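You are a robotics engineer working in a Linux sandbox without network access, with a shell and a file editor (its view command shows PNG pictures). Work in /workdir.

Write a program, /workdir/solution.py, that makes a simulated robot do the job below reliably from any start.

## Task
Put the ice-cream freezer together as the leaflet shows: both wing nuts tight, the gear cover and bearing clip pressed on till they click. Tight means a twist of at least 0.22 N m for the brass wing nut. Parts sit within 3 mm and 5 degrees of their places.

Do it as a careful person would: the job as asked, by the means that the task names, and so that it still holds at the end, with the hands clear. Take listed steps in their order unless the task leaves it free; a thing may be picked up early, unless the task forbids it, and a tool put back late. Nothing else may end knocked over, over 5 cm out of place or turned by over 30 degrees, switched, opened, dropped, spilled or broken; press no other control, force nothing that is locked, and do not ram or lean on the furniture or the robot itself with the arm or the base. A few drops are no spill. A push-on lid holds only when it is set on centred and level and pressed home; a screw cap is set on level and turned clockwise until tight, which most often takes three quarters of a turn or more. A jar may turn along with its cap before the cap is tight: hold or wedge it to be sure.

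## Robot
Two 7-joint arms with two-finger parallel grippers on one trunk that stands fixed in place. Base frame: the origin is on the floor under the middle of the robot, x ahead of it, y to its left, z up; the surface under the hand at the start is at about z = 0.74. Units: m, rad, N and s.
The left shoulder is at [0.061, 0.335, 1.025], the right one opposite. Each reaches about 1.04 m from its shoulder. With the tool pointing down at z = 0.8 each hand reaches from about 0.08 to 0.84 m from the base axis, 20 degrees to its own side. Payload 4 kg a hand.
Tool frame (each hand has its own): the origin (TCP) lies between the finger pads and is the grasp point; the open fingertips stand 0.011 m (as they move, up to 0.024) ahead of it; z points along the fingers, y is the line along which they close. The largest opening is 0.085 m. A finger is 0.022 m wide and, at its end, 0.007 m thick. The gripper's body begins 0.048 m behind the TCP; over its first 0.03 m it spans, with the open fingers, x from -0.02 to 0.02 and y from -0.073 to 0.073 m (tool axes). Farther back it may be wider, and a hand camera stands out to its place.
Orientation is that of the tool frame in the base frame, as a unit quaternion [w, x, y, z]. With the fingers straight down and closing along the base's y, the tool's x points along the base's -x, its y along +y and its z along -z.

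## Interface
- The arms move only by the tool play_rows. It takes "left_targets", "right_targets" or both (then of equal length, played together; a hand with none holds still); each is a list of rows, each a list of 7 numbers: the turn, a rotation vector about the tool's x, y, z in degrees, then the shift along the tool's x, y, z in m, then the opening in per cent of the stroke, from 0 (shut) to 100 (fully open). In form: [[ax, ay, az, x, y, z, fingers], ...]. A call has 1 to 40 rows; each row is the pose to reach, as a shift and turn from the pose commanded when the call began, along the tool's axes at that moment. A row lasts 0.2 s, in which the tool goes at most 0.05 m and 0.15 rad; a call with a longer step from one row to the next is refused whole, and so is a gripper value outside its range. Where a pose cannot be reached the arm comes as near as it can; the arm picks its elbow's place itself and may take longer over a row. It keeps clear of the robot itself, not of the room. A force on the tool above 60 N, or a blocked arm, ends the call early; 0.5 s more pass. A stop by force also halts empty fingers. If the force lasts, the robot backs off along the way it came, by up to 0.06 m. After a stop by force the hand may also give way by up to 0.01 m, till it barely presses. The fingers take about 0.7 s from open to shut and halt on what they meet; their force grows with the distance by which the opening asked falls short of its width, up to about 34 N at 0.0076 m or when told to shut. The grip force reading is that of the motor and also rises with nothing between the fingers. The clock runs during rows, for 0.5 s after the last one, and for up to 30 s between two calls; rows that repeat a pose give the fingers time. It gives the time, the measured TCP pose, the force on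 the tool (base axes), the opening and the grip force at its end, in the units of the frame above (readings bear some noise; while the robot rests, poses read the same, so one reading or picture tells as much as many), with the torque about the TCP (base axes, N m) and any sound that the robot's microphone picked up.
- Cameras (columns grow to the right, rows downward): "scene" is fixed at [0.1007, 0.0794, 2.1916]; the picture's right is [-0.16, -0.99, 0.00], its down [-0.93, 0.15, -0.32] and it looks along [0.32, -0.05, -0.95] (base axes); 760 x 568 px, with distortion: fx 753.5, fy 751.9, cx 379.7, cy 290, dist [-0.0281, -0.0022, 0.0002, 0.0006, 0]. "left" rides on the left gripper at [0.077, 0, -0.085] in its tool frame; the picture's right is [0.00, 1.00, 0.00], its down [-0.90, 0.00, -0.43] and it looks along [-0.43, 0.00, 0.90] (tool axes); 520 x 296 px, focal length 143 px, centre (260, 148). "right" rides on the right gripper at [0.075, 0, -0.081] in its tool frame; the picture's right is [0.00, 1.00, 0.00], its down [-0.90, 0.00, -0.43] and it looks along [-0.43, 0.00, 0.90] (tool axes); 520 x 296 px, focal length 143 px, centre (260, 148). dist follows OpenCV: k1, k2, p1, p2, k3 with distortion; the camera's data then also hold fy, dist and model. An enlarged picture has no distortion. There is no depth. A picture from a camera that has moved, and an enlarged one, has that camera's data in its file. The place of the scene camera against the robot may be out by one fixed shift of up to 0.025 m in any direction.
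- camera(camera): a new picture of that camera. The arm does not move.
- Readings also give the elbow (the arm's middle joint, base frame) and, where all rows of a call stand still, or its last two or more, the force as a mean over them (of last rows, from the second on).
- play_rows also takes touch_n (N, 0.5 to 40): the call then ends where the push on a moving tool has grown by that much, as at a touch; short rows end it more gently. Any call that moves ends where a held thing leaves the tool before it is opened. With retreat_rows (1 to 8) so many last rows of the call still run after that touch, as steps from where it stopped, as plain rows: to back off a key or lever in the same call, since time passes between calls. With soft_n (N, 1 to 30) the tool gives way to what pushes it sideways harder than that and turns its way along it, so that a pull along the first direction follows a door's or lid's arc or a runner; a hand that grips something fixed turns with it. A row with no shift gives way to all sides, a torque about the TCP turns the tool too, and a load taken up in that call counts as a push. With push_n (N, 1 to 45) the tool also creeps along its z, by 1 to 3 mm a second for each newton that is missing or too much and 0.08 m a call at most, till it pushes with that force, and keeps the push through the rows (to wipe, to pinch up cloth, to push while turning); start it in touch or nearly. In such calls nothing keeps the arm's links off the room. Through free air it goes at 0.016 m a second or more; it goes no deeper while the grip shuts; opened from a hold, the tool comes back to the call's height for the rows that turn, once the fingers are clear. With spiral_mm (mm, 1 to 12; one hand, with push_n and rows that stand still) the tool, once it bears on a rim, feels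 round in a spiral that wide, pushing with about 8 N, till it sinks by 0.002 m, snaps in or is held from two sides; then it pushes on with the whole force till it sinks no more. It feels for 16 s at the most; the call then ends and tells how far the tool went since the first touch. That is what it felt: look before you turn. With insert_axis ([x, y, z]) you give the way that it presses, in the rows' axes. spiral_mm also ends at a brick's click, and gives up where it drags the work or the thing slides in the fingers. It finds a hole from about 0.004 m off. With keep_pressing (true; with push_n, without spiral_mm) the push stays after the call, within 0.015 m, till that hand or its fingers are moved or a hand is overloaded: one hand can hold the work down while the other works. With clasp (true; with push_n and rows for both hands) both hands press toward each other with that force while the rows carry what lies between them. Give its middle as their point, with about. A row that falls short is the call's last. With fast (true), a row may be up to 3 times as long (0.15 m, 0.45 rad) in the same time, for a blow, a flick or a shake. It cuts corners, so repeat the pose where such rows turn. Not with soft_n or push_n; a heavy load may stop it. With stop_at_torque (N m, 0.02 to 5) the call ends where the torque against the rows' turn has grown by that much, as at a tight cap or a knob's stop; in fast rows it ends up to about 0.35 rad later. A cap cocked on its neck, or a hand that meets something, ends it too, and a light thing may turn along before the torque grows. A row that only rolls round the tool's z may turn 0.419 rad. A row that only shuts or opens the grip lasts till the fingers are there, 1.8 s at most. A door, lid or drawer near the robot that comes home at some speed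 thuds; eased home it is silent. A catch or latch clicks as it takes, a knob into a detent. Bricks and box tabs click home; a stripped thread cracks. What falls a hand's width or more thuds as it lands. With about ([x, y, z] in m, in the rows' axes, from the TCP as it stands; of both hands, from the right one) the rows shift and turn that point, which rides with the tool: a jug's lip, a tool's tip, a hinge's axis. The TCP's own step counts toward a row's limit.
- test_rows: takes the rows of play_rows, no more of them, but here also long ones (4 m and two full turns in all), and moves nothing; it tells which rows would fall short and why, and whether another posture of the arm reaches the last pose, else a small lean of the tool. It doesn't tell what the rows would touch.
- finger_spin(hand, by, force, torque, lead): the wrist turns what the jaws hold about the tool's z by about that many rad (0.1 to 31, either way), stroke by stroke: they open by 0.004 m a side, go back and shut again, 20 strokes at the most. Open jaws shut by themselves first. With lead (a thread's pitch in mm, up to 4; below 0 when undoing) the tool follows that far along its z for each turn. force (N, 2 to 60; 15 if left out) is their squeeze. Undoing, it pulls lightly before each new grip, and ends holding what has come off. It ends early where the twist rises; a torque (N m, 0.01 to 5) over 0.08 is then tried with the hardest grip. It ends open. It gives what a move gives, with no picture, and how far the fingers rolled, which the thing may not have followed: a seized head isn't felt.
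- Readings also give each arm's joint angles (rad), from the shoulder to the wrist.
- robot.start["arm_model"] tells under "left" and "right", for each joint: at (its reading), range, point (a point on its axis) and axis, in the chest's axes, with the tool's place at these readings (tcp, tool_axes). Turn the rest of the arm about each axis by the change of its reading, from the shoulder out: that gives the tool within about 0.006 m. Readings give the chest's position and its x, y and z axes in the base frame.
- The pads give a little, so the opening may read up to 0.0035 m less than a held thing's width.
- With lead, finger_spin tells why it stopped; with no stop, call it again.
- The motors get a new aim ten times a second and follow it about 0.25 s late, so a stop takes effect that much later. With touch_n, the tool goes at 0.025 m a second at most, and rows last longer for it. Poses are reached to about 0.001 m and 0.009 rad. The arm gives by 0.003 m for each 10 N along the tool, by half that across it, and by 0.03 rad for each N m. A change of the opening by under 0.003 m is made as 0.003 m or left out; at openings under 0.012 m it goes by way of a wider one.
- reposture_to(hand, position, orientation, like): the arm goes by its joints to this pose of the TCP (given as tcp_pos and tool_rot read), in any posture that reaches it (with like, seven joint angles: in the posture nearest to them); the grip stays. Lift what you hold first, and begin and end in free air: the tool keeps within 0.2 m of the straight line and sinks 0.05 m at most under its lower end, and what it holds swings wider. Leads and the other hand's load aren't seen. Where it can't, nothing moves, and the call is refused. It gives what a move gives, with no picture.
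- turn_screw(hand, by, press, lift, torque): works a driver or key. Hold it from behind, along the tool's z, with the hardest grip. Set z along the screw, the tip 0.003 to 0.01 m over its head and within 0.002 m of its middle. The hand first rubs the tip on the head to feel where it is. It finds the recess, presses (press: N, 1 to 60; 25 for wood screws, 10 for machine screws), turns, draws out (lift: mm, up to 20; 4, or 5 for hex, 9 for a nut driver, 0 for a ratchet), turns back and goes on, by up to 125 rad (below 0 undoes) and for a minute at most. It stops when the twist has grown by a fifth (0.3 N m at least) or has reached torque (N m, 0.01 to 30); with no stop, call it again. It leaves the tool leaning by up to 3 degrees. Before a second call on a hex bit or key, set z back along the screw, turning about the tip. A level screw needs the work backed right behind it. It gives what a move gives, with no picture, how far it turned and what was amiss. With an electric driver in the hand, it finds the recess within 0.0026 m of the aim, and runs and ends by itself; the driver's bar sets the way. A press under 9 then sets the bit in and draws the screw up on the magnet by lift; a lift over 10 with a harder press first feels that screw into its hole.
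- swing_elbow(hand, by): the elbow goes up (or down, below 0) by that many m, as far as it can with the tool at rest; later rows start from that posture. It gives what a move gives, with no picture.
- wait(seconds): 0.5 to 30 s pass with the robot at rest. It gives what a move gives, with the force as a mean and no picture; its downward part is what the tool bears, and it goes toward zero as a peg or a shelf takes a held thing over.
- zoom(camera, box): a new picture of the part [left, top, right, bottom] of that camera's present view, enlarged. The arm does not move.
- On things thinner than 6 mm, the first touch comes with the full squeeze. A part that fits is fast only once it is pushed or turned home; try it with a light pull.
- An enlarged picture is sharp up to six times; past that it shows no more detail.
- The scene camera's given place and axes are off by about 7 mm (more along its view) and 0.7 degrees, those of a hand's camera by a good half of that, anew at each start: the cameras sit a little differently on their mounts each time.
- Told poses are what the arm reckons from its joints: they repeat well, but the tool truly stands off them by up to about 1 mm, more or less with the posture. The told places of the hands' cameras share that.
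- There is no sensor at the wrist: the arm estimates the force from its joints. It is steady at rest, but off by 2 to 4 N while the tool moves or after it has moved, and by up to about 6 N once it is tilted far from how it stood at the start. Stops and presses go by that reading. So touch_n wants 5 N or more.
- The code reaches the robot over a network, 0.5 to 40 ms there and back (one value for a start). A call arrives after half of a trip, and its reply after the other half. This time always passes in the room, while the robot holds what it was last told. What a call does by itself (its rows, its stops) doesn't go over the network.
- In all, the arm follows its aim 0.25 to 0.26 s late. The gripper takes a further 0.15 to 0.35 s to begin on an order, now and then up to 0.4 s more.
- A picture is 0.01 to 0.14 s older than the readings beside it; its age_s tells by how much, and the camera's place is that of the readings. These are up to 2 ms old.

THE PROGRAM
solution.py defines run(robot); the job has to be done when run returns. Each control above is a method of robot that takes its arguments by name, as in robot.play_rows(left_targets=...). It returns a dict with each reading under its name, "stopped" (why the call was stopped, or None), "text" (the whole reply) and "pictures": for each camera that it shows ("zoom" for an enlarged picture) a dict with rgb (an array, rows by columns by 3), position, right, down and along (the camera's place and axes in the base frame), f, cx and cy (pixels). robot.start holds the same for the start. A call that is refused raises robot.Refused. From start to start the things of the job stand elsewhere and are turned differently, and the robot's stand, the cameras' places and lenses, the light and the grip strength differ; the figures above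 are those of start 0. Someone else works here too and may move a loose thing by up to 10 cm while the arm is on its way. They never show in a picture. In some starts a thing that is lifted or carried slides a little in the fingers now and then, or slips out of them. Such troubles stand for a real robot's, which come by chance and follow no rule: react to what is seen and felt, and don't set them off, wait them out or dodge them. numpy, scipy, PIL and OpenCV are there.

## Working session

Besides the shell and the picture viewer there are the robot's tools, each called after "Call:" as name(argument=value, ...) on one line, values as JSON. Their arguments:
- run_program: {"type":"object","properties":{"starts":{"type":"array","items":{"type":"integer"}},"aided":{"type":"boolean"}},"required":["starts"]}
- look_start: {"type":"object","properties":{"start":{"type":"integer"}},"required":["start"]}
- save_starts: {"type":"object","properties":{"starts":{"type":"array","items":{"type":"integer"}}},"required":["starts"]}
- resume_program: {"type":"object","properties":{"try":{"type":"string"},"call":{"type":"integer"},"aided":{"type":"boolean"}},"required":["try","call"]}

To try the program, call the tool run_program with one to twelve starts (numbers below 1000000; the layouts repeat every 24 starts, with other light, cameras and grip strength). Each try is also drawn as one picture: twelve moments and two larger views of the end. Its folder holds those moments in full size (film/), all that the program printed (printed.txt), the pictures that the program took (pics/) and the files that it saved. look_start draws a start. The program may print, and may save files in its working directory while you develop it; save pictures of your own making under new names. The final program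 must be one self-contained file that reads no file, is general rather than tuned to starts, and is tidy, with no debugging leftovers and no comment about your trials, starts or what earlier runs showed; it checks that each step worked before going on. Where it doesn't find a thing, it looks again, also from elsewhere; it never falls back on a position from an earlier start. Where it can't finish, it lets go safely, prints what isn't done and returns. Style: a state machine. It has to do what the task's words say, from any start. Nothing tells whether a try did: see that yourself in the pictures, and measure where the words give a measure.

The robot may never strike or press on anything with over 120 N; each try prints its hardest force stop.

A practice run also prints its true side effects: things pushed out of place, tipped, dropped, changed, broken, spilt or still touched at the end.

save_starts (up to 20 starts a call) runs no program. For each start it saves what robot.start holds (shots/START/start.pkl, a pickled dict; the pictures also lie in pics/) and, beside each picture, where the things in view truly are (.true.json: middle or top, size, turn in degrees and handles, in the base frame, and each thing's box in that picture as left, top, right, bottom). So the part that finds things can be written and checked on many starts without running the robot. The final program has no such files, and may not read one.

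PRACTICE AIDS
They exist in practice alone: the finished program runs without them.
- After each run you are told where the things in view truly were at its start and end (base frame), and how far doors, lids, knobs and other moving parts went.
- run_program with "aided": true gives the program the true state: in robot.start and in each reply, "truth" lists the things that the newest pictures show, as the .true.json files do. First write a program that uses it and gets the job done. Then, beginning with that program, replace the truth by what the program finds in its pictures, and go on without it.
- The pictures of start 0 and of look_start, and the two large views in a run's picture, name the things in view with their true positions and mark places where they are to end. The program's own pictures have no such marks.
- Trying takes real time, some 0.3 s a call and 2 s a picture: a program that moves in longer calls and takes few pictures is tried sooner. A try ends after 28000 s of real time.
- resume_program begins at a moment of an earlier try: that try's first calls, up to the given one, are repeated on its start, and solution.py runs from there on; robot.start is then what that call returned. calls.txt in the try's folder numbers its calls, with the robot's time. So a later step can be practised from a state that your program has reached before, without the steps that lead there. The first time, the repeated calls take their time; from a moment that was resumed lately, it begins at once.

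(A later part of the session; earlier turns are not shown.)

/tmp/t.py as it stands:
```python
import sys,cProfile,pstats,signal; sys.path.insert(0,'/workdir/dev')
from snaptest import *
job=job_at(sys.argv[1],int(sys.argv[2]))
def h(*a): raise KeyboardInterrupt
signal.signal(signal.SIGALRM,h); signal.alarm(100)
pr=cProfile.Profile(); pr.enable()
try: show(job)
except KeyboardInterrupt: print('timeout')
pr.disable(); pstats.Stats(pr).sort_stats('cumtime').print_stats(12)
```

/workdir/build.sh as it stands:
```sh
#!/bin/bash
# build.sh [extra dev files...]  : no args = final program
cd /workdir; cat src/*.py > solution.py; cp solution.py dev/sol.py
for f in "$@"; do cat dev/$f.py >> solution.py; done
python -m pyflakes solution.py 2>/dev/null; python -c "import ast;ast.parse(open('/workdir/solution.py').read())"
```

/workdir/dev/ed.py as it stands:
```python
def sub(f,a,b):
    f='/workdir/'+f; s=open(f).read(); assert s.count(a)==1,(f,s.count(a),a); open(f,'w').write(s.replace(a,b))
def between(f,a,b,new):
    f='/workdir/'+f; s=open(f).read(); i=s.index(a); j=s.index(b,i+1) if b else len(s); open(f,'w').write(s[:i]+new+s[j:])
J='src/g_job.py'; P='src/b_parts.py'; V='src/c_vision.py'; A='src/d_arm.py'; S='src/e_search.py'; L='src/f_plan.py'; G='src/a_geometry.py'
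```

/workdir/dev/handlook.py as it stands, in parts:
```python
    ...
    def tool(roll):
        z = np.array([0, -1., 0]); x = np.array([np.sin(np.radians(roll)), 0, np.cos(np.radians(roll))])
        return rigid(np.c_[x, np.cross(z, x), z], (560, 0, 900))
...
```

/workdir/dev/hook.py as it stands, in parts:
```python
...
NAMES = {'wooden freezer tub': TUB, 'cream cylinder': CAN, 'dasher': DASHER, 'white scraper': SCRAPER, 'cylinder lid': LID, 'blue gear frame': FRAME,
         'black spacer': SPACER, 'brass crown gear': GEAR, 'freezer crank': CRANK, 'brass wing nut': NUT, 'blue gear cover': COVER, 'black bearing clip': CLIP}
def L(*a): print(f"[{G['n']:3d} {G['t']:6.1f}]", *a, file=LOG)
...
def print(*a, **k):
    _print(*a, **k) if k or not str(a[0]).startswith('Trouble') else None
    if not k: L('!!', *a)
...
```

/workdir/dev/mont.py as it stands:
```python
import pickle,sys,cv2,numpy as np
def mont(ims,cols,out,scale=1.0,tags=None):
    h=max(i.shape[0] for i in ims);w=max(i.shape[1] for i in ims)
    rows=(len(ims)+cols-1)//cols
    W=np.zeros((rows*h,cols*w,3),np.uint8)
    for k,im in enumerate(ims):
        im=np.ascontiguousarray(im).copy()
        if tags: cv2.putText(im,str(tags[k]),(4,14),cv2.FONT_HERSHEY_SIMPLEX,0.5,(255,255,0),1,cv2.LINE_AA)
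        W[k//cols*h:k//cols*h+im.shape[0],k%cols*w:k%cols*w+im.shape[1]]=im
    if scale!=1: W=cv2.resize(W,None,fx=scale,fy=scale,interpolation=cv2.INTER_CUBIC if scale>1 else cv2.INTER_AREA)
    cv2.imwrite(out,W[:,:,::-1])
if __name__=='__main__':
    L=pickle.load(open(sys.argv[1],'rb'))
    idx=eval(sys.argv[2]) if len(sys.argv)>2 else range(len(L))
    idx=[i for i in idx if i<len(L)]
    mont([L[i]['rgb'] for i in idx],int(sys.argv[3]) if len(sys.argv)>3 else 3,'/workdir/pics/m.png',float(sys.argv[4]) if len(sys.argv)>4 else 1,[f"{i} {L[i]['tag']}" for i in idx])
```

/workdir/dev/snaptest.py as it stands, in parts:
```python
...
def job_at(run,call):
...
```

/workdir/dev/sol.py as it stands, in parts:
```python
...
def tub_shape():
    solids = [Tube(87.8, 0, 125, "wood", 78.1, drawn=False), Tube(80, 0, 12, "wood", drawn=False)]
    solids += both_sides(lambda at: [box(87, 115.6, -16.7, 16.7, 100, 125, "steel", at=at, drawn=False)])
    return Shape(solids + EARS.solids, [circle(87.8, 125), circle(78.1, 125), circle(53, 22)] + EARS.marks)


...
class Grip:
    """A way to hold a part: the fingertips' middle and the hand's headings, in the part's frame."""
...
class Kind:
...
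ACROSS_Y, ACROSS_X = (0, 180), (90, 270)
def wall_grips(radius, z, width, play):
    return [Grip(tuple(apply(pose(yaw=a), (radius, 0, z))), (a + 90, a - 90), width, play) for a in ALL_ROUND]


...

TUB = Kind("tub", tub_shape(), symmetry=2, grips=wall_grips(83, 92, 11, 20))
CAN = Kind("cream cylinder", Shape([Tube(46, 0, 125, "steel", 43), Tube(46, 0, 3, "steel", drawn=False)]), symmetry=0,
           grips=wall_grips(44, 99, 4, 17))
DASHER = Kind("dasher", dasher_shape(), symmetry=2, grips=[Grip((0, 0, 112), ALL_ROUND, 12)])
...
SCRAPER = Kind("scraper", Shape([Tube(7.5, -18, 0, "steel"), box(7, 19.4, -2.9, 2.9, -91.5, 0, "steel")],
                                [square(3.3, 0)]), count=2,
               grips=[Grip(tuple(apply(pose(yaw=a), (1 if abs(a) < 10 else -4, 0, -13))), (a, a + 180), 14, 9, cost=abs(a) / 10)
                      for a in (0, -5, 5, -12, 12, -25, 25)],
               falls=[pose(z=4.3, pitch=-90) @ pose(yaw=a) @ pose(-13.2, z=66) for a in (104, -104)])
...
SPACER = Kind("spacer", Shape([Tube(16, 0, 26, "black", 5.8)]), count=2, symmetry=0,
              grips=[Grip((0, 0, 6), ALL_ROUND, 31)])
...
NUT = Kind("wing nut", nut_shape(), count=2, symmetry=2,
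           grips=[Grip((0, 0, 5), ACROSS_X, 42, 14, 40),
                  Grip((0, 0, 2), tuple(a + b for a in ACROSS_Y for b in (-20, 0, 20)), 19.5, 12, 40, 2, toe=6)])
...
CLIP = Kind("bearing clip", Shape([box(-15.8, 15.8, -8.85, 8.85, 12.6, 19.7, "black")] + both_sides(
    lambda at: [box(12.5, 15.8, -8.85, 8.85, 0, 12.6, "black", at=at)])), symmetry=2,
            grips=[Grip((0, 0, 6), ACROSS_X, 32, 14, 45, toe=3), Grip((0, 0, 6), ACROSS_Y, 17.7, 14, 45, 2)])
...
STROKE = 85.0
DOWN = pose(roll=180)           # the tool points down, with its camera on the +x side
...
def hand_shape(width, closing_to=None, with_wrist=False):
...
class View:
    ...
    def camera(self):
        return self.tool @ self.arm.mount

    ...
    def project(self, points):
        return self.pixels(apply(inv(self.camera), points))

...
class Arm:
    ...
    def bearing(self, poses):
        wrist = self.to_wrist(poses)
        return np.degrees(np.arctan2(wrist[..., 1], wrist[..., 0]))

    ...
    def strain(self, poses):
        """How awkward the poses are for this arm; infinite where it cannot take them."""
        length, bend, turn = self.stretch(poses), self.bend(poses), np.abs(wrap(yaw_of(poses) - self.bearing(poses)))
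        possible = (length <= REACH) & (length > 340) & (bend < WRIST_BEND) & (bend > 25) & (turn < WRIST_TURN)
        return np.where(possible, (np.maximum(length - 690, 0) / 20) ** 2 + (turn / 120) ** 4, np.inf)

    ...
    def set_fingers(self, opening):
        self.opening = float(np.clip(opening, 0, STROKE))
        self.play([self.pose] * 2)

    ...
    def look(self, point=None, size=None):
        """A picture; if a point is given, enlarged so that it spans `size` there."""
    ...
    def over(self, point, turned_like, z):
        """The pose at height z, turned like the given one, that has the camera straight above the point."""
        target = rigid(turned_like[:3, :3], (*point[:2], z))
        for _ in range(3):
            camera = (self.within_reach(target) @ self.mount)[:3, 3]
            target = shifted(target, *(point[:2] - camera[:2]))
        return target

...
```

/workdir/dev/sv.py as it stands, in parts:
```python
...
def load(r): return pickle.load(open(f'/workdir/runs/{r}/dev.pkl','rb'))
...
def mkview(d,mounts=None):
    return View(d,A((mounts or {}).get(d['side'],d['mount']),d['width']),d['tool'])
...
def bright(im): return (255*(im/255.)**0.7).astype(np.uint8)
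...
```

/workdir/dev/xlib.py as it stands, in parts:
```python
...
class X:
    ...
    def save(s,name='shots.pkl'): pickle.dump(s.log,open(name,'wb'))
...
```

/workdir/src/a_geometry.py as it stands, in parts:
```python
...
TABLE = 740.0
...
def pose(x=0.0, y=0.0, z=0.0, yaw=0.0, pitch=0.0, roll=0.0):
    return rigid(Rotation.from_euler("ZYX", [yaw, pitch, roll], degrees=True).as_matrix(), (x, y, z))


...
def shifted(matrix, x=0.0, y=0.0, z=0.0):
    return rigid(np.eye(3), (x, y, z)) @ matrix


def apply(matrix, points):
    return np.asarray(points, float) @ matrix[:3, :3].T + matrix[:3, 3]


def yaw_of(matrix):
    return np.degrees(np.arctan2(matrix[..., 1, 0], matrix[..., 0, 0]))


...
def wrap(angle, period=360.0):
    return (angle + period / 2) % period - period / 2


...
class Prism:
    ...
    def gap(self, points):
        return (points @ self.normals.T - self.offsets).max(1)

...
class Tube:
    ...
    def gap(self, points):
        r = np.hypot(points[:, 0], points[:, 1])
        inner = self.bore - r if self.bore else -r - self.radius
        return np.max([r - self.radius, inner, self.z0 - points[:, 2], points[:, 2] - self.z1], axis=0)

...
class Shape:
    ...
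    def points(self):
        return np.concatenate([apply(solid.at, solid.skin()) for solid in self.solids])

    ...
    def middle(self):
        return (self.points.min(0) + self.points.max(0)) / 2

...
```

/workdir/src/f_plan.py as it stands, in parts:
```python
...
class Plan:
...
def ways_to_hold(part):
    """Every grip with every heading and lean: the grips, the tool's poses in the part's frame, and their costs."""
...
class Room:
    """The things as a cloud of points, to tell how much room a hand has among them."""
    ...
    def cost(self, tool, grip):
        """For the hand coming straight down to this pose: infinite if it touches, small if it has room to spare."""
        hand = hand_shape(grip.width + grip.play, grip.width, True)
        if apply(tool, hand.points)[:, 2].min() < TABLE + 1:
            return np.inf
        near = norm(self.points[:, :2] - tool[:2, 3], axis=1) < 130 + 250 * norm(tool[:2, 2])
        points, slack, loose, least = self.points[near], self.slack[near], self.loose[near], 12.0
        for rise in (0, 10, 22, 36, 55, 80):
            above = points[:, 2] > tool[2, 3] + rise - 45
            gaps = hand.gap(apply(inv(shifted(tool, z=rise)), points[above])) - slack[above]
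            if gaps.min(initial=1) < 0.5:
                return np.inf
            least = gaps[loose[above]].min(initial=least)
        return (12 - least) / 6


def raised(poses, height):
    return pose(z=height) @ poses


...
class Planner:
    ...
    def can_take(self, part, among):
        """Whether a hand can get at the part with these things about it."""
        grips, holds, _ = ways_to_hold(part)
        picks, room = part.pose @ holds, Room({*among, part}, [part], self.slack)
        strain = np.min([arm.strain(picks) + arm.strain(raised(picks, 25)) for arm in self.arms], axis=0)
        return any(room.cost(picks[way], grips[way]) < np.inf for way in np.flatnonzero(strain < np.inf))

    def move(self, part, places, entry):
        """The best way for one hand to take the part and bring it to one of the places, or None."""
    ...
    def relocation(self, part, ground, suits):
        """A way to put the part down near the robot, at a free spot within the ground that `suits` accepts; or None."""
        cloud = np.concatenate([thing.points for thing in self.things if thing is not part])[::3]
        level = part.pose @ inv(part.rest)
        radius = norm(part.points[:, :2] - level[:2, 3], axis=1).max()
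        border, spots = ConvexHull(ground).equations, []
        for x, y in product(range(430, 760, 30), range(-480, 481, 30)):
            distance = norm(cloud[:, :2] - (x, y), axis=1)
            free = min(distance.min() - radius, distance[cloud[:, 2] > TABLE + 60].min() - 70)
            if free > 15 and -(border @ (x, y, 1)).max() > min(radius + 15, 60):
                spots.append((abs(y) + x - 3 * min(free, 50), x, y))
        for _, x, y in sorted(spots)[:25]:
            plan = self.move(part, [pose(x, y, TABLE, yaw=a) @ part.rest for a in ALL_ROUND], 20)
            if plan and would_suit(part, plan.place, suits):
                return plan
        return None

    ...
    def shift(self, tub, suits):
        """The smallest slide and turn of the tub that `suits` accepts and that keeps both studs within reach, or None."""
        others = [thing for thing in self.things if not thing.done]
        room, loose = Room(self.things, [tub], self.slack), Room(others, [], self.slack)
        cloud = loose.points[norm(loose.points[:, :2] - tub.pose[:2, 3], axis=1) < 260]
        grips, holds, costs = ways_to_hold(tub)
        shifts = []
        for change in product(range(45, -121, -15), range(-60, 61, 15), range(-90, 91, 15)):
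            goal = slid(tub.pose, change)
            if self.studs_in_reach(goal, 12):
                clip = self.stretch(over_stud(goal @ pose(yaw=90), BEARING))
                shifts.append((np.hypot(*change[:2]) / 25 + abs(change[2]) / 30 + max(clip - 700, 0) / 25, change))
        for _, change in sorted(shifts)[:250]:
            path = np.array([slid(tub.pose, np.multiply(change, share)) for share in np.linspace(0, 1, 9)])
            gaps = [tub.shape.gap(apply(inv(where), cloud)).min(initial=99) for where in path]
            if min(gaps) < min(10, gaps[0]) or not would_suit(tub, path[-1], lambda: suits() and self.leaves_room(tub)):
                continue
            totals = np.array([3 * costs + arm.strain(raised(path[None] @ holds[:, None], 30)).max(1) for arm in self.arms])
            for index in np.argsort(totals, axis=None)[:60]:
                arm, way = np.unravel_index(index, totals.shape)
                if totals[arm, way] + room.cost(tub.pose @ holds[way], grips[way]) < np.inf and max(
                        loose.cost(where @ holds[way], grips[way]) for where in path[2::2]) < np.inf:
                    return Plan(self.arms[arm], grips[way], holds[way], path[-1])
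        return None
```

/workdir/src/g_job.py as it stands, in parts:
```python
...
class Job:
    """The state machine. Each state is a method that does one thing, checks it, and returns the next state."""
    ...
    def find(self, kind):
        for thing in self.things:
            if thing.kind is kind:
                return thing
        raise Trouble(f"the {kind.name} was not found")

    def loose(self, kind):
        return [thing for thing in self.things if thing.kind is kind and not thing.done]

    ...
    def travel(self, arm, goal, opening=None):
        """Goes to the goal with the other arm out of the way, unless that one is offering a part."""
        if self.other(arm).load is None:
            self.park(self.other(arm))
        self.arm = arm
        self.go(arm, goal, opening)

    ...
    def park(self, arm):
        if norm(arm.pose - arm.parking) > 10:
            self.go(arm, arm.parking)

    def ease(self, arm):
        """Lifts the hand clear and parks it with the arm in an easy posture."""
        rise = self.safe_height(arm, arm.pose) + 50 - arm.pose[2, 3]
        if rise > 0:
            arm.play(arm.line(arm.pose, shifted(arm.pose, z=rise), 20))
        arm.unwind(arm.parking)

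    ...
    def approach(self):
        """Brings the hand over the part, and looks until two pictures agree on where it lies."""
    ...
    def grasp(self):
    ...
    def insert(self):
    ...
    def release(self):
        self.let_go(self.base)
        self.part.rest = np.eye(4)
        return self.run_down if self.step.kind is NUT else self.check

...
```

```bash
cd /workdir && python3 - <<'E'
import sys; sys.path.insert(0,'dev')
from ed import *
sub(G,'(points @ self.normals.T - self.offsets).max(1)','(self.normals @ points.T - self.offsets[:, None]).max(0)')
sub(L,'''            above = points[:, 2] > tool[2, 3] + rise - 45
            gaps = hand.gap(apply(inv(shifted(tool, z=rise)), points[above])) - slack[above]
            if gaps.min(initial=1) < 0.5:
                return np.inf
            least = gaps[loose[above]].min(initial=least)
''','''            local = apply(inv(shifted(tool, z=rise)), points)
            close = (np.abs(local[:, 0] - 22) < 100) & (np.abs(local[:, 1]) < 96) & (local[:, 2] < 48)
            gaps = hand.gap(local[close]) - slack[close]
            if gaps.min(initial=1) < 0.5:
                return np.inf
            least = gaps[loose[close]].min(initial=least)
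''')
sub(L,'''        cloud = np.concatenate([thing.points for thing in self.things if thing is not part])[::3]
''','''        if not self.can_take(part, self.things):
            return None
        cloud = np.concatenate([thing.points for thing in self.things if thing is not part])[::3]
''')
E
./build.sh hook; (python3 /tmp/t.py 018_start89 381 > /tmp/a.txt & python3 /tmp/t.py 018_start85 706 > /tmp/b.txt; wait); cat /tmp/a.txt /tmp/b.txt | grep -v "^$" | cut -c1-190
```

```text
timeout
         5254701 function calls (5253495 primitive calls) in 100.000 seconds
   Ordered by: cumulative time
   List reduced from 198 to 12 due to restriction <12>
   ncalls  tottime  percall  cumtime  percall filename:lineno(function)
        1    0.000    0.000  100.000  100.000 /workdir/dev/snaptest.py:14(show)
        1    0.000    0.000  100.000  100.000 /workdir/dev/sol.py:1394(choose)
        1    0.000    0.000   97.931   97.931 /workdir/dev/sol.py:1455(choose_neighbour)
      101    0.008    0.000   97.619    0.967 /workdir/dev/sol.py:1049(can_take)
    27273   15.955    0.001   97.317    0.004 /workdir/dev/sol.py:1005(cost)
      101    0.015    0.000   96.827    0.959 {built-in method builtins.any}
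    26832    1.121    0.000   96.812    0.004 /workdir/dev/sol.py:1054(<genexpr>)
        1    0.018    0.018   96.105   96.105 /workdir/dev/sol.py:1111(shift)
       89    0.001    0.000   94.883    1.066 /workdir/dev/sol.py:1030(would_suit)
       89    0.000    0.000   94.882    1.066 /workdir/dev/sol.py:1126(<lambda>)
       89    0.015    0.000   94.766    1.065 /workdir/dev/sol.py:1461(free)
    28742    0.501    0.000   61.658    0.002 /workdir/dev/sol.py:221(gap)
TROUBLE there is no way to take the gear cover 44s
         4557191 function calls (4551791 primitive calls) in 44.056 seconds
   Ordered by: cumulative time
   List reduced from 197 to 12 due to restriction <12>
   ncalls  tottime  percall  cumtime  percall filename:lineno(function)
        1    0.000    0.000   44.056   44.056 /workdir/dev/snaptest.py:14(show)
        1    0.000    0.000   44.056   44.056 /workdir/dev/sol.py:1394(choose)
        1    0.000    0.000   43.775   43.775 /workdir/dev/sol.py:1455(choose_neighbour)
        1    0.460    0.460   43.650   43.650 /workdir/dev/sol.py:1111(shift)
    14424    8.120    0.001   39.761    0.003 /workdir/dev/sol.py:1005(cost)
    17881    0.255    0.000   21.818    0.001 /workdir/dev/sol.py:221(gap)
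   271971   14.227    0.000   14.279    0.000 /workdir/dev/sol.py:51(apply)
      256    0.023    0.000    9.279    0.036 /workdir/dev/sol.py:1049(can_take)
      250    0.002    0.000    9.053    0.036 /workdir/dev/sol.py:1030(would_suit)
      250    0.001    0.000    9.051    0.036 /workdir/dev/sol.py:1126(<lambda>)
      250    0.007    0.000    9.007    0.036 /workdir/dev/sol.py:1461(free)
   312645    8.017    0.000    8.017    0.000 {method 'reduce' of 'numpy.ufunc' objects}
```

```bash
cd /workdir; cat > /tmp/t2.py <<'E'
import sys; sys.path.insert(0,'/workdir/dev')
from snaptest import *
for run,call in (('018_start85',706),('018_start89',381)):
  job=job_at(run,call); tub=job.find(TUB); print(tub.pose[:3,3].round(),yaw_of(tub.pose).round())
  grips,holds,costs=ways_to_hold(tub); room=Room(job.things,[tub],4)
  ok={}
  for g,h in zip(grips,holds):
    T=tub.pose@h; st=[a.strain(raised(T,30)) for a in job.arms]
    if min(st)<np.inf and room.cost(T,g)<np.inf: ok.setdefault(round(np.degrees(np.arctan2(g.tips[1],g.tips[0]))),[]).append((round(Rotation.from_matrix((h@DOWN)[:3,:3]).as_euler('ZYX',degrees=True)[1]),'LR'[np.argmin(st)]))
  for k,v in ok.items(): print(k,v)
E
timeout 200 python3 /tmp/t2.py | cut -c1-200
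```

```text
[637.  84. 740.] -96.0
[637.  72. 740.] -87.0
```

```bash
cd /workdir && python3 - <<'E'
from PIL import Image
import glob
im=Image.open('runs/018_start85/film.png'); print(im.size)
fs=sorted(glob.glob('runs/018_start85/film/*')); print(fs, Image.open(fs[-1]).size)
E
python3 dev/sv.py 018_start89 "[110,152,97]" -1x2
```

```text
(1280, 1000)
['runs/018_start85/film/00_0s.png', 'runs/018_start85/film/01_36s.png', 'runs/018_start85/film/02_104s.png', 'runs/018_start85/film/03_175s.png', 'runs/018_start85/film/04_252s.png', 'runs/018_start85/film/05_365s.png', 'runs/018_start85/film/06_531s.png', 'runs/018_start85/film/07_739s.png', 'runs/018_start85/film/08_965s.png', 'runs/018_start85/film/09_1188s.png', 'runs/018_start85/film/10_1388s.png', 'runs/018_start85/film/11_1630s.png'] (640, 400)
```

View /workdir/runs/018_start85/film/11_1231s.png

```text
The path /workdir/runs/018_start85/film/11_1231s.png does not exist. Please provide a valid path.
```

```bash
cd /workdir && python3 - <<'E'
from PIL import Image
im=Image.open('runs/018_start85/film.png'); im.crop((0,600,1280,1000)).save('pics/m.png')
E
```

```text
(no output)
```

View /workdir/pics/m.png

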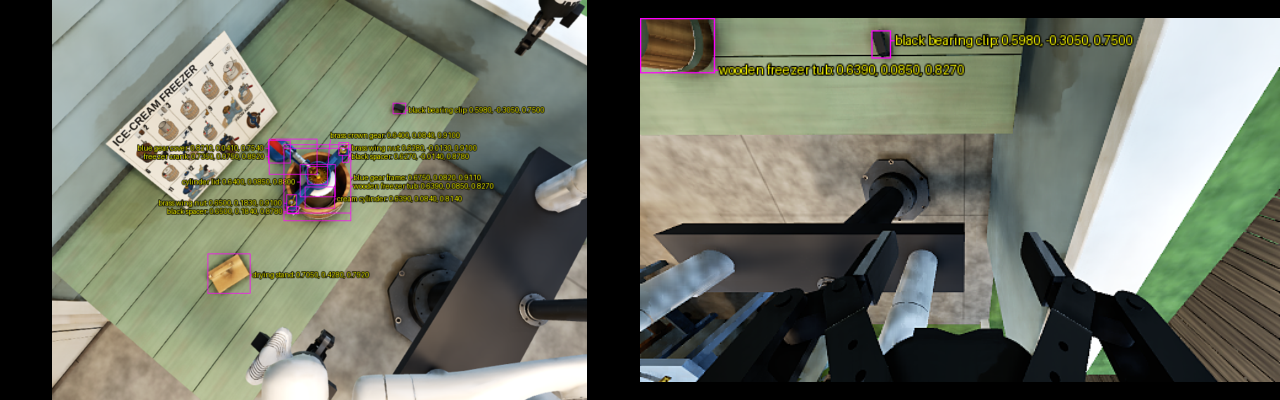

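```bash
cd /workdir && python3 - <<'E'
import sys; sys.path.insert(0,'dev')
from sv import *
D=load('018_start89'); ims=[]
tub=[t for t in D['things'] if t[0]=='tub'][0][1]
cand=[]
for k,d in enumerate(D['views']):
    v=mkview(d); eye=apply(inv(tub),v.camera[:3,3])
    for s in (1,-1):
        p=apply(tub,(s*102,0,112)); px=v.project(p)
        e=eye-(s*102,0,112)
        if 50<px[0]<470 and 40<px[1]<256 and s*e[0]>0 and apply(inv(v.camera),p)[2]>0:
            cand.append((np.hypot(e[0],e[1])/norm(e)*v.focal/norm(e),k,px))
for sc,k,px in sorted(cand,key=lambda c:-c[0])[:6]:
    im=bright(D['views'][k]['rgb']); x,y=px.astype(int); ims.append(cv2.resize(im[y-40:y+40,x-50:x+50],None,fx=4,fy=4,interpolation=cv2.INTER_CUBIC))
mont(ims,3,'/workdir/pics/m.png',1,[str(i) for i in range(len(ims))])
E
```

```text
(no output)
```

View /workdir/pics/m.png

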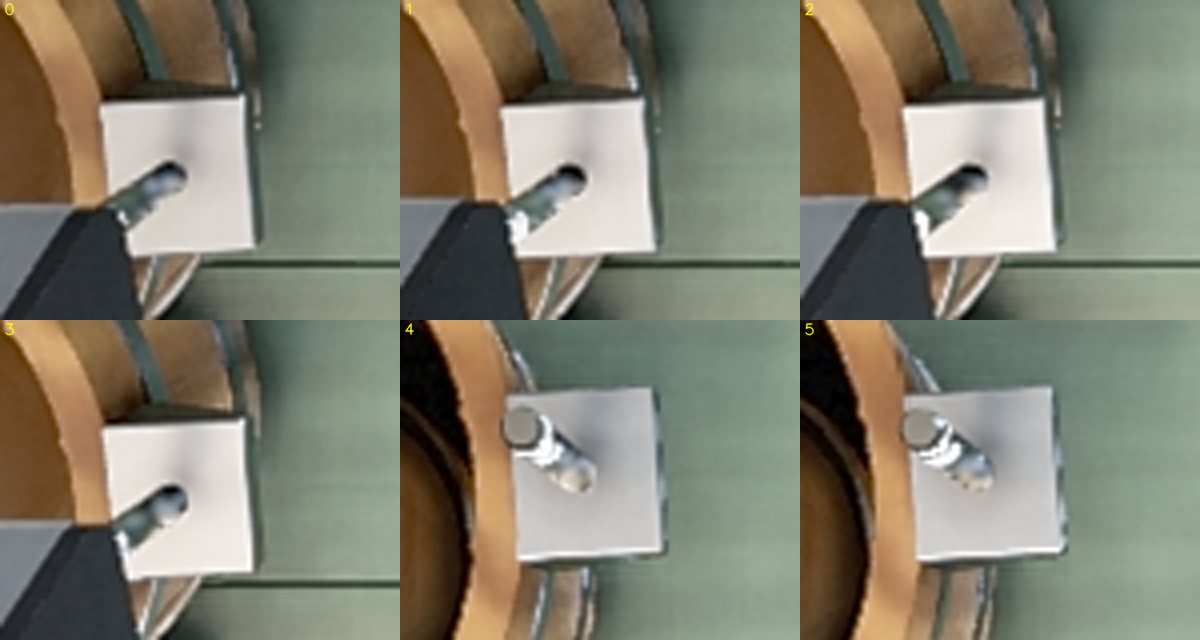

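```bash
cd /workdir && python3 - <<'E'
import sys; sys.path.insert(0,'dev')
from ed import *
sub(P,'''TUB = Kind("tub", tub_shape(), symmetry=2, grips=wall_grips(83, 92, 11, 20))''','''TUB = Kind("tub", tub_shape(), symmetry=2,
           grips=wall_grips(83, 92, 11, 20) + [Grip((x, 0, 114), ACROSS_Y, 33.4, 9, 10, 2) for x in (103, -103)])''')
sub(L,'''        room, loose = Room(self.things, [tub], self.slack), Room(others, [], self.slack)
''','''        room = Room(self.things, [thing for thing in self.things if thing.done and thing.kind is not NUT], 4)
        loose = Room(others, [], self.slack)
''')
sub(L,'''        grips, holds, costs = ways_to_hold(tub)
        shifts = []
''','''        grips, holds, costs = ways_to_hold(tub)
        costs, shifts = 3 * costs + [room.cost(tub.pose @ hold, grip) for grip, hold in zip(grips, holds)], []
''')
between(L,'''            totals = np.array([3 * costs''',None,'''            totals = np.array([costs + arm.strain(raised(path[None] @ holds[:, None], 30)).max(1) for arm in self.arms])
            for index in np.argsort(totals, axis=None)[:20]:
                arm, way = np.unravel_index(index, totals.shape)
                if totals[arm, way] + max(loose.cost(where @ holds[way], grips[way]) for where in path[2::2]) < np.inf:
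                    return Plan(self.arms[arm], grips[way], holds[way], path[-1])
        return None
''')
E
./build.sh hook; (timeout 500 python3 -u dev/snaptest.py 018_start89 381 > /tmp/a.txt 2>&1 & timeout 500 python3 -u dev/snaptest.py 018_start85 706 018_start85 339 > /tmp/b.txt 2>&1; wait); cat /tmp/a.txt /tmp/b.txt | sed 's/  */ /g; s/\.\([] ]\)/\1/g'
```

```text
tub aside left [637 72 740 -87 0 0] -> [622 132 740 -87 0 0] tool [632 174 877 -87 0 -0] -> [617 234 877 -87 0 -0] 63s
spacer left [551 24 740 0 0 0] -> [627 33 865 -42 0 0] tool [542 21 772 15 -25 -0] -> [618 37 897 -27 -25 -0] 0s
TROUBLE there is no way to take the gear cover 23s
gear cover aside left [820 40 740 9 0 0] -> [550 240 740 0 0 0] tool [817 44 783 -51 -25 -0] -> [547 244 783 -60 -25 -0] 0s
gear frame right [ 737 -217 740 -83 0 0] -> [649 80 891 -89 0 0] tool [ 732 -218 780 7 -15 -0] -> [645 80 931 1 -15 -0] 0s
```

```bash
cd /workdir; cat > /tmp/t2.py <<'E'
import sys; sys.path.insert(0,'/workdir/dev')
from snaptest import *
job=job_at('018_start85',706); tub=job.find(TUB)
print([round(yaw_of(inv(tub.pose)@t.pose)) for t in job.things if t.kind is NUT])
grips,holds,costs=ways_to_hold(tub)
for g,h in zip(grips,holds):
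    if g.width>30 and abs(h[0,2])<.01:
        T=tub.pose@h; hand=hand_shape(g.width+g.play,g.width,True)
        print(g.tips,[round(float(a.strain(raised(T,30))),1) for a in job.arms],{t.kind.name+str(i):round(float(hand.gap(apply(inv(T),t.points)).min()),1) for i,t in enumerate(job.things) if hand.gap(apply(inv(T),t.points)).min()<8})
E
timeout 200 python3 /tmp/t2.py | cut -c1-250
```

```text
[12, -175]
(103, 0, 114) [0.1, 1.2] {'tub0': 4.5, 'spacer7': 3.6, 'gear frame9': 3.4, 'wing nut15': 3.9}
(103, 0, 114) [0.9, 0.0] {'tub0': 4.5, 'spacer7': 3.6, 'gear frame9': 3.4, 'wing nut15': 3.9}
(-103, 0, 114) [0.2, inf] {'tub0': 4.5, 'spacer6': 4.6, 'gear frame9': 3.9, 'wing nut14': 2.6}
(-103, 0, 114) [0.4, inf] {'tub0': 4.5, 'spacer6': 4.6, 'gear frame9': 3.9, 'wing nut14': 2.6}
```

```bash
cd /workdir && python3 - <<'E'
import sys; sys.path.insert(0,'dev')
from ed import *
sub(P,'Grip((x, 0, 114), ACROSS_Y','Grip((x, 0, 117), ACROSS_Y')
E
./build.sh hook; (timeout 550 python3 -u dev/snaptest.py 018_start85 706 > /tmp/b.txt 2>&1; python3 dev/plantest.py "range(0,24,2)" > /tmp/p1.txt ) & python3 dev/plantest.py "range(1,24,2)" > /tmp/p2.txt; wait; cat /tmp/b.txt /tmp/p1.txt /tmp/p2.txt | sed 's/  */ /g; s/\.\([] ]\)/\1/g'
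```

```text
tub aside right [637 84 740 -96 0 0] -> [592 99 740 -96 0 0] tool [627 -18 880 84 0 -0] -> [582 -3 880 84 0 -0] 3s
gear cover right [820 40 740 9 0 0] -> [592 99 928 -6 0 0] tool [815 33 782 54 -35 -0] -> [585 94 970 39 -35 -0] 0s
0: >tubL0[-15 0 75] cylL0 dasL-10 scrL-5 scrL-15 lidL-5 spaL-10 spaL-10 fraR10 nutR0 nutR-20 geaL-5 craL0 covR-25 cliR0 4s
2: >tubL0[-60 0 60] cylL0 dasL-5 scrL0 scrL0 lidL0 spaL-10 spaR-25 fraR20 nutR-15 nutR-30 geaR-15 craL0 covL0 cliR-20 4s
4: cylL-20 dasL0 scrL0 scrL0 lidL0 spaL-10 spaL0 >cliR-15[520 270] fraR-5 nutR0 nutR-15 geaR-5 craR-15 covR-5 cliL-5 1s
6: cylL0 dasL0 scrL0 scrL-20 lidL0 spaL0 spaR0 >covL-15[490 -90] fraR-10 nutL0 nutR-25 geaR-10 craR-20 covL0 cliR-25 1s
8: cylL0 dasL-25 scrL-5 scrL-15 lidL-5 spaR0 spaL-10 >covR-15[460 90] fraR0 nutR0 nutR0 geaR0 craR-20 covR0 cliR-10 1s
10: cylL-10 dasL0 scrL0 scrL0 lidL0 spaL0 spaL0 fraR0 nutR0 nutR-15 geaL0 craL0 covR-20 cliL-10 1s
12: >tubL0[ 0 0 45] cylL0 dasL-5 scrL0 scrL-10 lidL0 spaR0 spaL0 fraR15 nutR0 nutR-30 geaR-15 craL-5 covR-15 cliR-25 2s
14: cylL0 dasR-5 scrL-10 scrL-20 lidR-5 spaR0 spaL0 >cliR-30[460 60] fraR-25 nutR0 nutR-5 geaR0 craR-15 covR0 cliR-15 1s
16: >tubR0[-15 -15 0] cylL-10 dasL0 scrL0 scrL0 lidL0 spaL0 spaR-5 fraR-20 nutL0 nutR0 geaR0 craR-5 covR0 cliR-10 3s
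18: cylL-10 dasL0 scrL-5 scrL-20 lidL0 spaL0 spaL0 >cliR-35[460 0] >fraR-30[550 360] fraL0 nutR0 nutR-25 geaL-5 craL-5 covR-15 cliL-10 1s
20: >tubR0[-30 45 15] cylL-20 dasL-5 scrL0 scrL-5 lidL0 spaL0 spaR-20 >cliR-20[ 520 -120] fraR-15 nutR0 nutR-10 geaL-25 craR-15 covR-5 cliL-15 6s
22: >tubL0[ 0 0 60] cylL0 dasL-5 scrL-5 scrL-20 lidL0 spaR0 spaL0 fraR-20 nutR0 nutL-25 geaL0 craL0 covR-15 cliR-5 2s
1: cylL0 dasL0 scrL0 scrL0 lidL0 spaL0 spaL-5 >covR-15[490 210] fraR0 nutL0 nutR-5 geaL0 craR-25 covL0 cliR-30 1s
3: cylL0 dasL0 scrL0 scrL0 lidL0 spaR0 spaL0 fraR-15 nutR0 nutR-35 geaL0 craL-5 covL-15 cliR-30 1s
5: cylL0 dasL0 scrL-20 scrL-30 lidL0 spaL0 spaL0 fraR-5 nutR0 nutR-15 geaR-5 craL0 covR-20 cliL-10 1s
7: >tubL0[-15 0 75] cylL0 dasL-5 scrL0 scrL0 lidL0 spaL0 spaL0 fraR15 nutR0 nutL-10 geaL0 craL0 covR-20 cliL-20 3s
9: cylL-20 dasR-10 scrL-15 scrL-25 lidL-10 spaL0 spaL-25 fraR0 nutR0 nutR-15 geaR0 craR-5 covL-30 cliR-10 2s
11: cylL0 dasL0 scrL0 scrL0 lidL0 spaL0 spaL-5 >covL-15[550 -90] fraR-15 nutR-5 nutL0 geaL-10 craR-25 covL0 cliR-30 1s
13: cylL-20 dasL-10 scrL0 scrL-5 lidL0 spaL0 spaL-10 >covR-35[550 270] fraR-15 nutR-5 nutR-25 geaL-10 craR-25 covL0 cliL-30 1s
15: >tubL0[-60 0 75] cylL0 dasL-5 scrL-10 scrL-15 lidL0 spaR0 spaL-5 >covR0[460 90] fraR15 nutR0 nutL-15 geaR-15 craL0 covR-30 cliR0 4s
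17: cylL-25 dasL-20 scrL0 scrL-5 lidL0 spaL0 spaR0 >cliR-35[ 550 -120] fraR-10 nutR0 nutL0 geaL0 craR-20 covR-10 cliL-15 1s
19: cylL0 dasL0 scrL0 scrL0 lidL0 spaL0 spaR0 fraR0 nutR0 nutR-10 geaL-15 craL0 covR-20 cliL-10 1s
21: cylL0 dasL0 scrL0 scrL0 lidL0 spaL0 spaL-10 fraR-5 nutR0 nutR-15 geaL0 craR-20 covR-25 cliR-25 1s
23: cylL-25 dasL-5 scrL-5 scrL-10 lidL-20 spaL0 spaL-15 fraR-10 nutR0 nutL0 geaR-10 craR-20 covR-10 cliR25 1s
```

```bash
cd /workdir && python3 dev/mkresume.py 018_start89 381 && cat > dev/stopafter.py <<'E'
_tick=Job.tick_off
def tick_off(s):
    r=_tick(s); G['ticks']=G.get('ticks',0)+1
    return None if G['ticks']>=globals().get('STOP_AFTER',1) else r
Job.tick_off=tick_off
E
./build.sh hook resume stopafter; sed -n 378,384p runs/018_start89/calls.txt | cut -c1-120
```

```text
todo 8
378 574.3 s play_rows
379 574.3 s zoom
380 576.5 s play_rows
381 576.5 s zoom
382 609.2 s reposture_to
383 610.3 s play_rows
384 610.3 s zoom
```

Call:
resume_program(try="018_start89", call=381, aided=true)

```text
start 89: the program ran to its end; ended at 674 s after 47 calls; force stops 0; side effects: none; picture: runs/019_start89/film.png
truly, at the start (base frame, m): wooden freezer tub middle [0.638, 0.072, 0.827], turned -87.0 degrees; cream cylinder middle [0.839, 0.091, 0.802], turned -83.0 degrees; dasher middle [0.852, 0.31, 0.82], turned -93.0 degrees; white scraper middle [0.702, 0.449, 0.804], turned -108.0 degrees; white scraper middle [0.724, 0.514, 0.804], turned 72.0 degrees; cylinder lid middle [0.591, 0.372, 0.749], turned 171.0 degrees; blue gear frame middle [0.724, -0.199, 0.76], turned -91.0 degrees; black spacer middle [0.507, 0.155, 0.753], turned -80.0 degrees; black spacer middle [0.562, 0.46, 0.753], turned 113.0 degrees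; brass crown gear middle [0.489, 0.029, 0.751], turned 110.0 degrees; freezer crank middle [0.586, -0.239, 0.751], turned 162.0 degrees; brass wing nut middle [0.507, -0.076, 0.751], turned -10.0 degrees; brass wing nut middle [0.57, -0.378, 0.751], turned 122.0 degrees; blue gear cover middle [0.71, -0.42, 0.754], turned 157.0 degrees; black bearing clip middle [0.882, -0.032, 0.75], turned -151.0 degrees
truly, at the end (base frame, m): wooden freezer tub middle [0.625, 0.134, 0.827], turned -86.0 degrees; cream cylinder middle [0.625, 0.134, 0.814], turned -104.0 degrees; dasher middle [0.625, 0.135, 0.836], turned -86.0 degrees; white scraper middle [0.627, 0.11, 0.82], turned -86.0 degrees; cylinder lid middle [0.625, 0.134, 0.88], turned 146.0 degrees; blue gear frame middle [0.724, -0.199, 0.76], turned -91.0 degrees; black spacer middle [0.632, 0.036, 0.878], turned 29.0 degrees; black spacer middle [0.619, 0.233, 0.878], turned 85.0 degrees; brass crown gear middle [0.489, 0.029, 0.751], turned 110.0 degrees; freezer crank middle [0.586, -0.239, 0.751], turned 162.0 degrees; brass wing nut middle [0.507, -0.076, 0.751], turned -10.0 degrees; brass wing nut middle [0.57, -0.378, 0.751], turned 122.0 degrees; blue gear cover middle [0.71, -0.42, 0.754], turned 157.0 degrees; black bearing clip middle [0.882, -0.032, 0.75], turned -151.0 degrees; drying stand middle [0.714, 0.482, 0.792], turned -108.0 degrees
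left 7 t 674.1
```

```bash
cd /workdir && python3 dev/lg.py 019_start89 0 24 "" 170
```

```text
0 == wake cream cylinder
0 == choose spacer
0 PLAN left reloc tub cost 0 (632.2 174.4 880.0 -87.3) -> (617.2 234.4 880.0 -87.3) cpu 64.2
0 == approach spacer
1 r 6r  (399.8 -450.3 1079.8 0 0.5 -0.1) e(-0.2 -0.3 -0.2) F(-0 1 1) Tz0.06 w85.1 J81,25,1441  
2 l 21r  (632.6 174.4 955.4 -87.2 0 -0.2) e(0.4 0 0.4) F(2 -1 0) Tz-0.13 w42.6 J81,86,1320  
3 FIT#0 tub [0] share 0.65 d(0.4 -1.5 0 0 0 0.1) (635.6 71.0 740.0 -87.2) TRUE (638 72 740) yaw -87 tilt 0
4 l 2r  (630.9 174.2 949.2 -87.2 0 -0.2) e(0.3 0.3 0.2) F(1 -1 -0) Tz-0.34 w42.6 J79,86,1320  
5 FIT#1 tub [1] share 0.60 d(-0.1 0 0 0 0 0.1) (635.7 71.1 740.0 -87.1) TRUE (638 72 740) yaw -87 tilt 0
5 == grasp spacer
6 l 13r t (631.1 173.8 887.4 -87.3 0.2 0.3) e(0.6 -0.2 -0.6) F(1 -2 -0) Tz0.00 w42.6 J70,88,1304  
7 l 3r t (629.8 173.7 880.3 -86.8 -0.1 -0.2) e(-0.7 -0.3 0.3) F(-0 -1 0) Tz-0.17 w42.6 J70,88,1302  
8 l 2r  (630.7 174.3 879.9 -87.2 -0.3 0) e(0.9 0.6 -0.4) F(1 0 1) Tz-0.28 w33.8 J69,88,1302  
8 == slide_tub spacer
9 l 32r  (616.8 236.0 881.7 -86.7 -0.5 0) e(-0.7 1.3 1.8) F(1 0 -4) Tz-0.05 w33.8 J66,95,1321  
10 l 2r  (616.2 234.6 880.9 -87.2 -0.2 0) e(-0.6 -1.4 -0.8) F(-0 -2 -1) Tz-0.07 w42.9 J66,95,1320  
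11 l 7r  (619.1 179.4 974.2 -87.1 -0.2 0) e(0.5 -0.4 -0.8) F(0 -2 -1) Tz-0.27 w42.9 J81,86,1335  
12 FIT#2 tub [2] share 0.62 d(-1.5 0.3 0 0) (623.0 134.0 740.0 -86.5) TRUE (625 134 740) yaw -86 tilt 0
12 FIT#3 tub [2] share 0.65 d(0.7 -0.2 0 0 0 21.1) (622.7 133.4 740.0 -86.4) TRUE (625 134 740) yaw -86 tilt 0
12 == choose spacer
12 PLAN left  spacer cost 3.4 (541.5 21.4 771.7 15.0 -25.0 0) -> (620.5 39.5 896.7 -26.4 -25.0 0) cpu 0.6
12 == approach spacer
13 l 30r  (541.3 21.9 806.0 15.0 -24.9 -0.1) e(-0.2 0.5 0) F(-2 -1 0) Tz-0.10 w46.7 J34,-22,1258  
14 FIT#4 spacer [3] share 0.68 d(-1.9 -1.7 0 0) (549.1 22.2 740.0 0) TRUE (551 24 740) yaw 72 tilt 180
15 l 2r  (540.4 19.1 800.5 15.0 -24.9 -0.1) e(0.8 -0.5 0.5) F(-2 -0 0) Tz-0.19 w46.7 J34,-23,1254  
16 FIT#5 spacer [4] share 0.69 d(0.2 -0.3 0 0) (549.3 21.8 740.0 0) TRUE (551 24 740) yaw 72 tilt 180
16 == grasp spacer
17 l 5r t (539.9 19.8 779.4 15.0 -25.3 0.1) e(0.1 0.5 -0.3) F(-1 -2 -1) Tz0.00 w46.7 J31,-22,1243  
18 l 3r t (539.5 18.5 771.9 14.9 -24.8 0.4) e(-0.3 -0.8 0.2) F(-2 -1 -0) Tz-0.09 w46.7 J32,-21,1236  
19 l 2r  (539.5 18.6 771.9 14.9 -24.8 0.4) e(0 0.1 0) F(-2 -1 -0) Tz-0.08 w31.2 J32,-21,1236  
20 FIT#6 spacer [5] share 0.63 d(0 -0.5 0 0) (549.3 21.3 740.0 0) TRUE (551 23 740) yaw 71 tilt 180
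20 == lift spacer
21 l 3r  (539.4 18.6 778.7 14.9 -24.8 0.4) e(-0.1 0 -0.2) F(-2 -0 -1) Tz-0.17 w31.2 J33,-22,1240  
22 l 4r  (539.2 19.0 796.9 14.9 -24.8 0.4) e(-0.3 0.4 0) F(-1 -1 -0) Tz-0.19 w31.2 J35,-22,1249  
22 == aim spacer
23 l 17r  (530.1 180.7 981.4 -26.3 -25.1 0.4) e(-0.7 0.4 -0.5) F(-0 -1 -0) Tz-0.21 w31.2 J37,40,1427  
24 FIT#7 tub [6] share 0.56 d(1.7 -0.5 0 0) (622.7 132.3 740.0 -86.4) TRUE (625 134 740) yaw -86 tilt 0
24 FIT#8 tub [6] share 0.56 d(1.7 -0.5 0 0) (622.7 132.3 740.0 -86.4) TRUE (625 134 740) yaw -86 tilt 0
24 FIT#9 tub [6] share 0.62 d(0.1 0.4 0 0 0 20.5) (623.0 132.0 740.0 -86.9) TRUE (625 134 740) yaw -86 tilt 0
```

```bash
cd /workdir && python3 - <<'E'
import pickle
D=pickle.load(open('runs/018_start89/dev.pkl','rb')); print([(s['call'],len(s['todo'])) for s in D['snaps']][:8])
E
cat > dev/tipper.py <<'E'
def tip(s, part, spot, pick_lean, drop_lean, clear):
    grips, holds, costs = ways_to_hold(part); room = Room(s.things, [part] + [part.anchor] * bool(part.anchor), 4); best = None
    for arm in s.arms:
        for g, h, c in zip(grips, holds, costs):
            T = part.pose @ h; lean = Rotation.from_matrix((T @ DOWN)[:3, :3]).as_euler('ZYX', degrees=True)[1]
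            k = abs(lean - pick_lean) + g.cost * 3 + arm.strain(T) + arm.strain(raised(T, 30)) + abs(wrap(yaw_of(T) - arm.bearing(T))) / 60
            if k < (best[0] if best else np.inf) and room.cost(T, g) < np.inf: best = (k, Plan(arm, g, h))
    s.part, s.plan, s.place = part, best[1], None; arm = s.plan.arm
    s.approach(); s.grasp(); arm.move(shifted(arm.pose, z=30), step=10)
    T = pose(*spot, 0, yaw=arm.bearing(pose(*spot, 800) @ DOWN), pitch=drop_lean) @ DOWN
    low = min(apply(T @ part.local, part.shape.points)[:, 2].min() - clear, apply(T, hand_shape(40, None, True).points)[:, 2].min() - 8)
    T = shifted(T, z=TABLE - low); s.travel(arm, T); arm.release(); arm.set_fingers(70)
    arm.move(shifted(arm.pose, z=120)); s.things.remove(part)
    s.travel(arm, arm.over(np.array([*spot, TABLE]), DOWN, 960), STROKE); arm.look(np.array([*spot, TABLE]), 240)
    L('TIPPED', part.kind.name, [t for t in G['truth'] if NAMES.get(t['name']) is part.kind])
_w2 = Job.wake
def wake2(s):
    _w2(s)
    near = lambda kind, xy: min(s.loose(kind), key=lambda t: norm(t.middle[:2] - xy))
    for kind, xy, spot, a, b, c in TIPS:
        try: tip(s, near(kind, xy), spot, a, b, c)
        except Trouble as e: L('TIPFAIL', e); s.arm.load and s.arm.release(); s.ease(s.arm)
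    for arm in s.arms: s.park(arm)
Job.wake = wake2
TIPS = [(NUT, (507, -76), (507, -100), 30, -60, 3), (SPACER, (507, 155), (500, 200), 30, -60, 2), (CLIP, (882, -32), (500, -430), -30, 35, 15),
        (DASHER, (852, 310), (720, 270), 0, -45, 2), (SCRAPER, (702, 449), (500, 320), 0, 25, 2)]
E
```

```text
[(48, 14), (79, 13), (129, 12), (168, 11), (238, 10), (271, 9), (306, 8), (381, 8)]
```

```bash
cd /workdir && python3 dev/mkresume.py 018_start89 79 && ./build.sh hook resume tipper
```

```text
todo 13
```

Call:
resume_program(try="018_start89", call=79, aided=true)

```text
start 89: the program ran to its end; ended at 313 s after 64 calls; force stops 0; side effects: none; picture: runs/020_start89/film.png
truly, at the start (base frame, m): wooden freezer tub middle [0.638, 0.072, 0.827], turned -87.0 degrees; cream cylinder middle [0.839, 0.091, 0.802], turned -83.0 degrees; dasher middle [0.852, 0.31, 0.82], turned -93.0 degrees; white scraper middle [0.702, 0.449, 0.804], turned -108.0 degrees; white scraper middle [0.724, 0.514, 0.804], turned 72.0 degrees; cylinder lid middle [0.591, 0.372, 0.749], turned 171.0 degrees; blue gear frame middle [0.724, -0.199, 0.76], turned -91.0 degrees; black spacer middle [0.507, 0.155, 0.753], turned -80.0 degrees; black spacer middle [0.562, 0.46, 0.753], turned 113.0 degrees; brass crown gear middle [0.489, 0.029, 0.751], turned 110.0 degrees; freezer crank middle [0.586, -0.239, 0.751], turned 162.0 degrees; brass wing nut middle [0.507, -0.076, 0.751], turned -10.0 degrees; brass wing nut middle [0.57, -0.378, 0.751], turned 122.0 degrees; blue gear cover middle [0.71, -0.42, 0.754], turned 157.0 degrees; black bearing clip middle [0.882, -0.032, 0.75], turned -151.0 degrees
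truly, at the end (base frame, m): wooden freezer tub middle [0.638, 0.072, 0.827], turned -87.0 degrees; cream cylinder middle [0.637, 0.071, 0.814], turned -105.0 degrees; dasher middle [0.787, 0.267, 0.82], turned -94.0 degrees; white scraper middle [0.484, 0.321, 0.748], turned 179.0 degrees; white scraper middle [0.725, 0.517, 0.804], turned 73.0 degrees; cylinder lid middle [0.591, 0.372, 0.749], turned 171.0 degrees; blue gear frame middle [0.724, -0.199, 0.76], turned -91.0 degrees; black spacer middle [0.497, 0.065, 0.755], turned -113.0 degrees; black spacer middle [0.562, 0.46, 0.753], turned 113.0 degrees; brass crown gear middle [0.489, 0.029, 0.751], turned 110.0 degrees; freezer crank middle [0.586, -0.239, 0.751], turned 162.0 degrees; brass wing nut middle [0.516, -0.086, 0.751], turned -5.0 degrees; brass wing nut middle [0.57, -0.378, 0.751], turned 122.0 degrees; blue gear cover middle [0.71, -0.42, 0.754], turned 157.0 degrees; black bearing clip middle [0.908, -0.078, 0.75], turned -152.0 degrees
left 13 t 312.6
```

```bash
cd /workdir && grep "TIP" runs/020_start89/log.txt | cut -c1-420; python3 dev/lg.py 020_start89 0 70 " [lr] [0-9]+r .*(w[4-7][0-9]|stopp|e\([-0-9]{3})" 150 | tail -32; python3 - <<'E'
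import sys; sys.path.insert(0,'/workdir/dev')
from sv import *
D=load('020_start89'); print([i for i,v in enumerate(D['views']) if v['width']>80])
E
```

```text
[ 11  180.9] TIPFAIL the wing nut has slipped out of the fingers
[ 25  216.6] TIPFAIL the left arm could not reach its goal
[ 30  235.7] TIPFAIL the bearing clip is not where it was
[ 47  277.0] TIPPED dasher [{'name': 'dasher', 'centre': [0.787, 0.267, 0.82], 'size': [0.082, 0.082, 0.16], 'yaw': -94.0, 'tilt': 0, 'foot_top_z': [0.74, 0.9]}]
[ 63  309.2] TIPPED scraper [{'name': 'white scraper', 'centre': [0.484, 0.321, 0.748], 'size': [0.027, 0.014, 0.092], 'yaw': 179.0, 'tilt': 79, 'foot_top_z': [0.726, 0.77]}, {'name': 'white scraper', 'centre': [0.725, 0.517, 0.804], 'size': [0.027, 0.014, 0.092], 'yaw': 73.0, 'tilt': 4, 'foot_top_z': [0.757, 0.851]}]
[10, 14]
```

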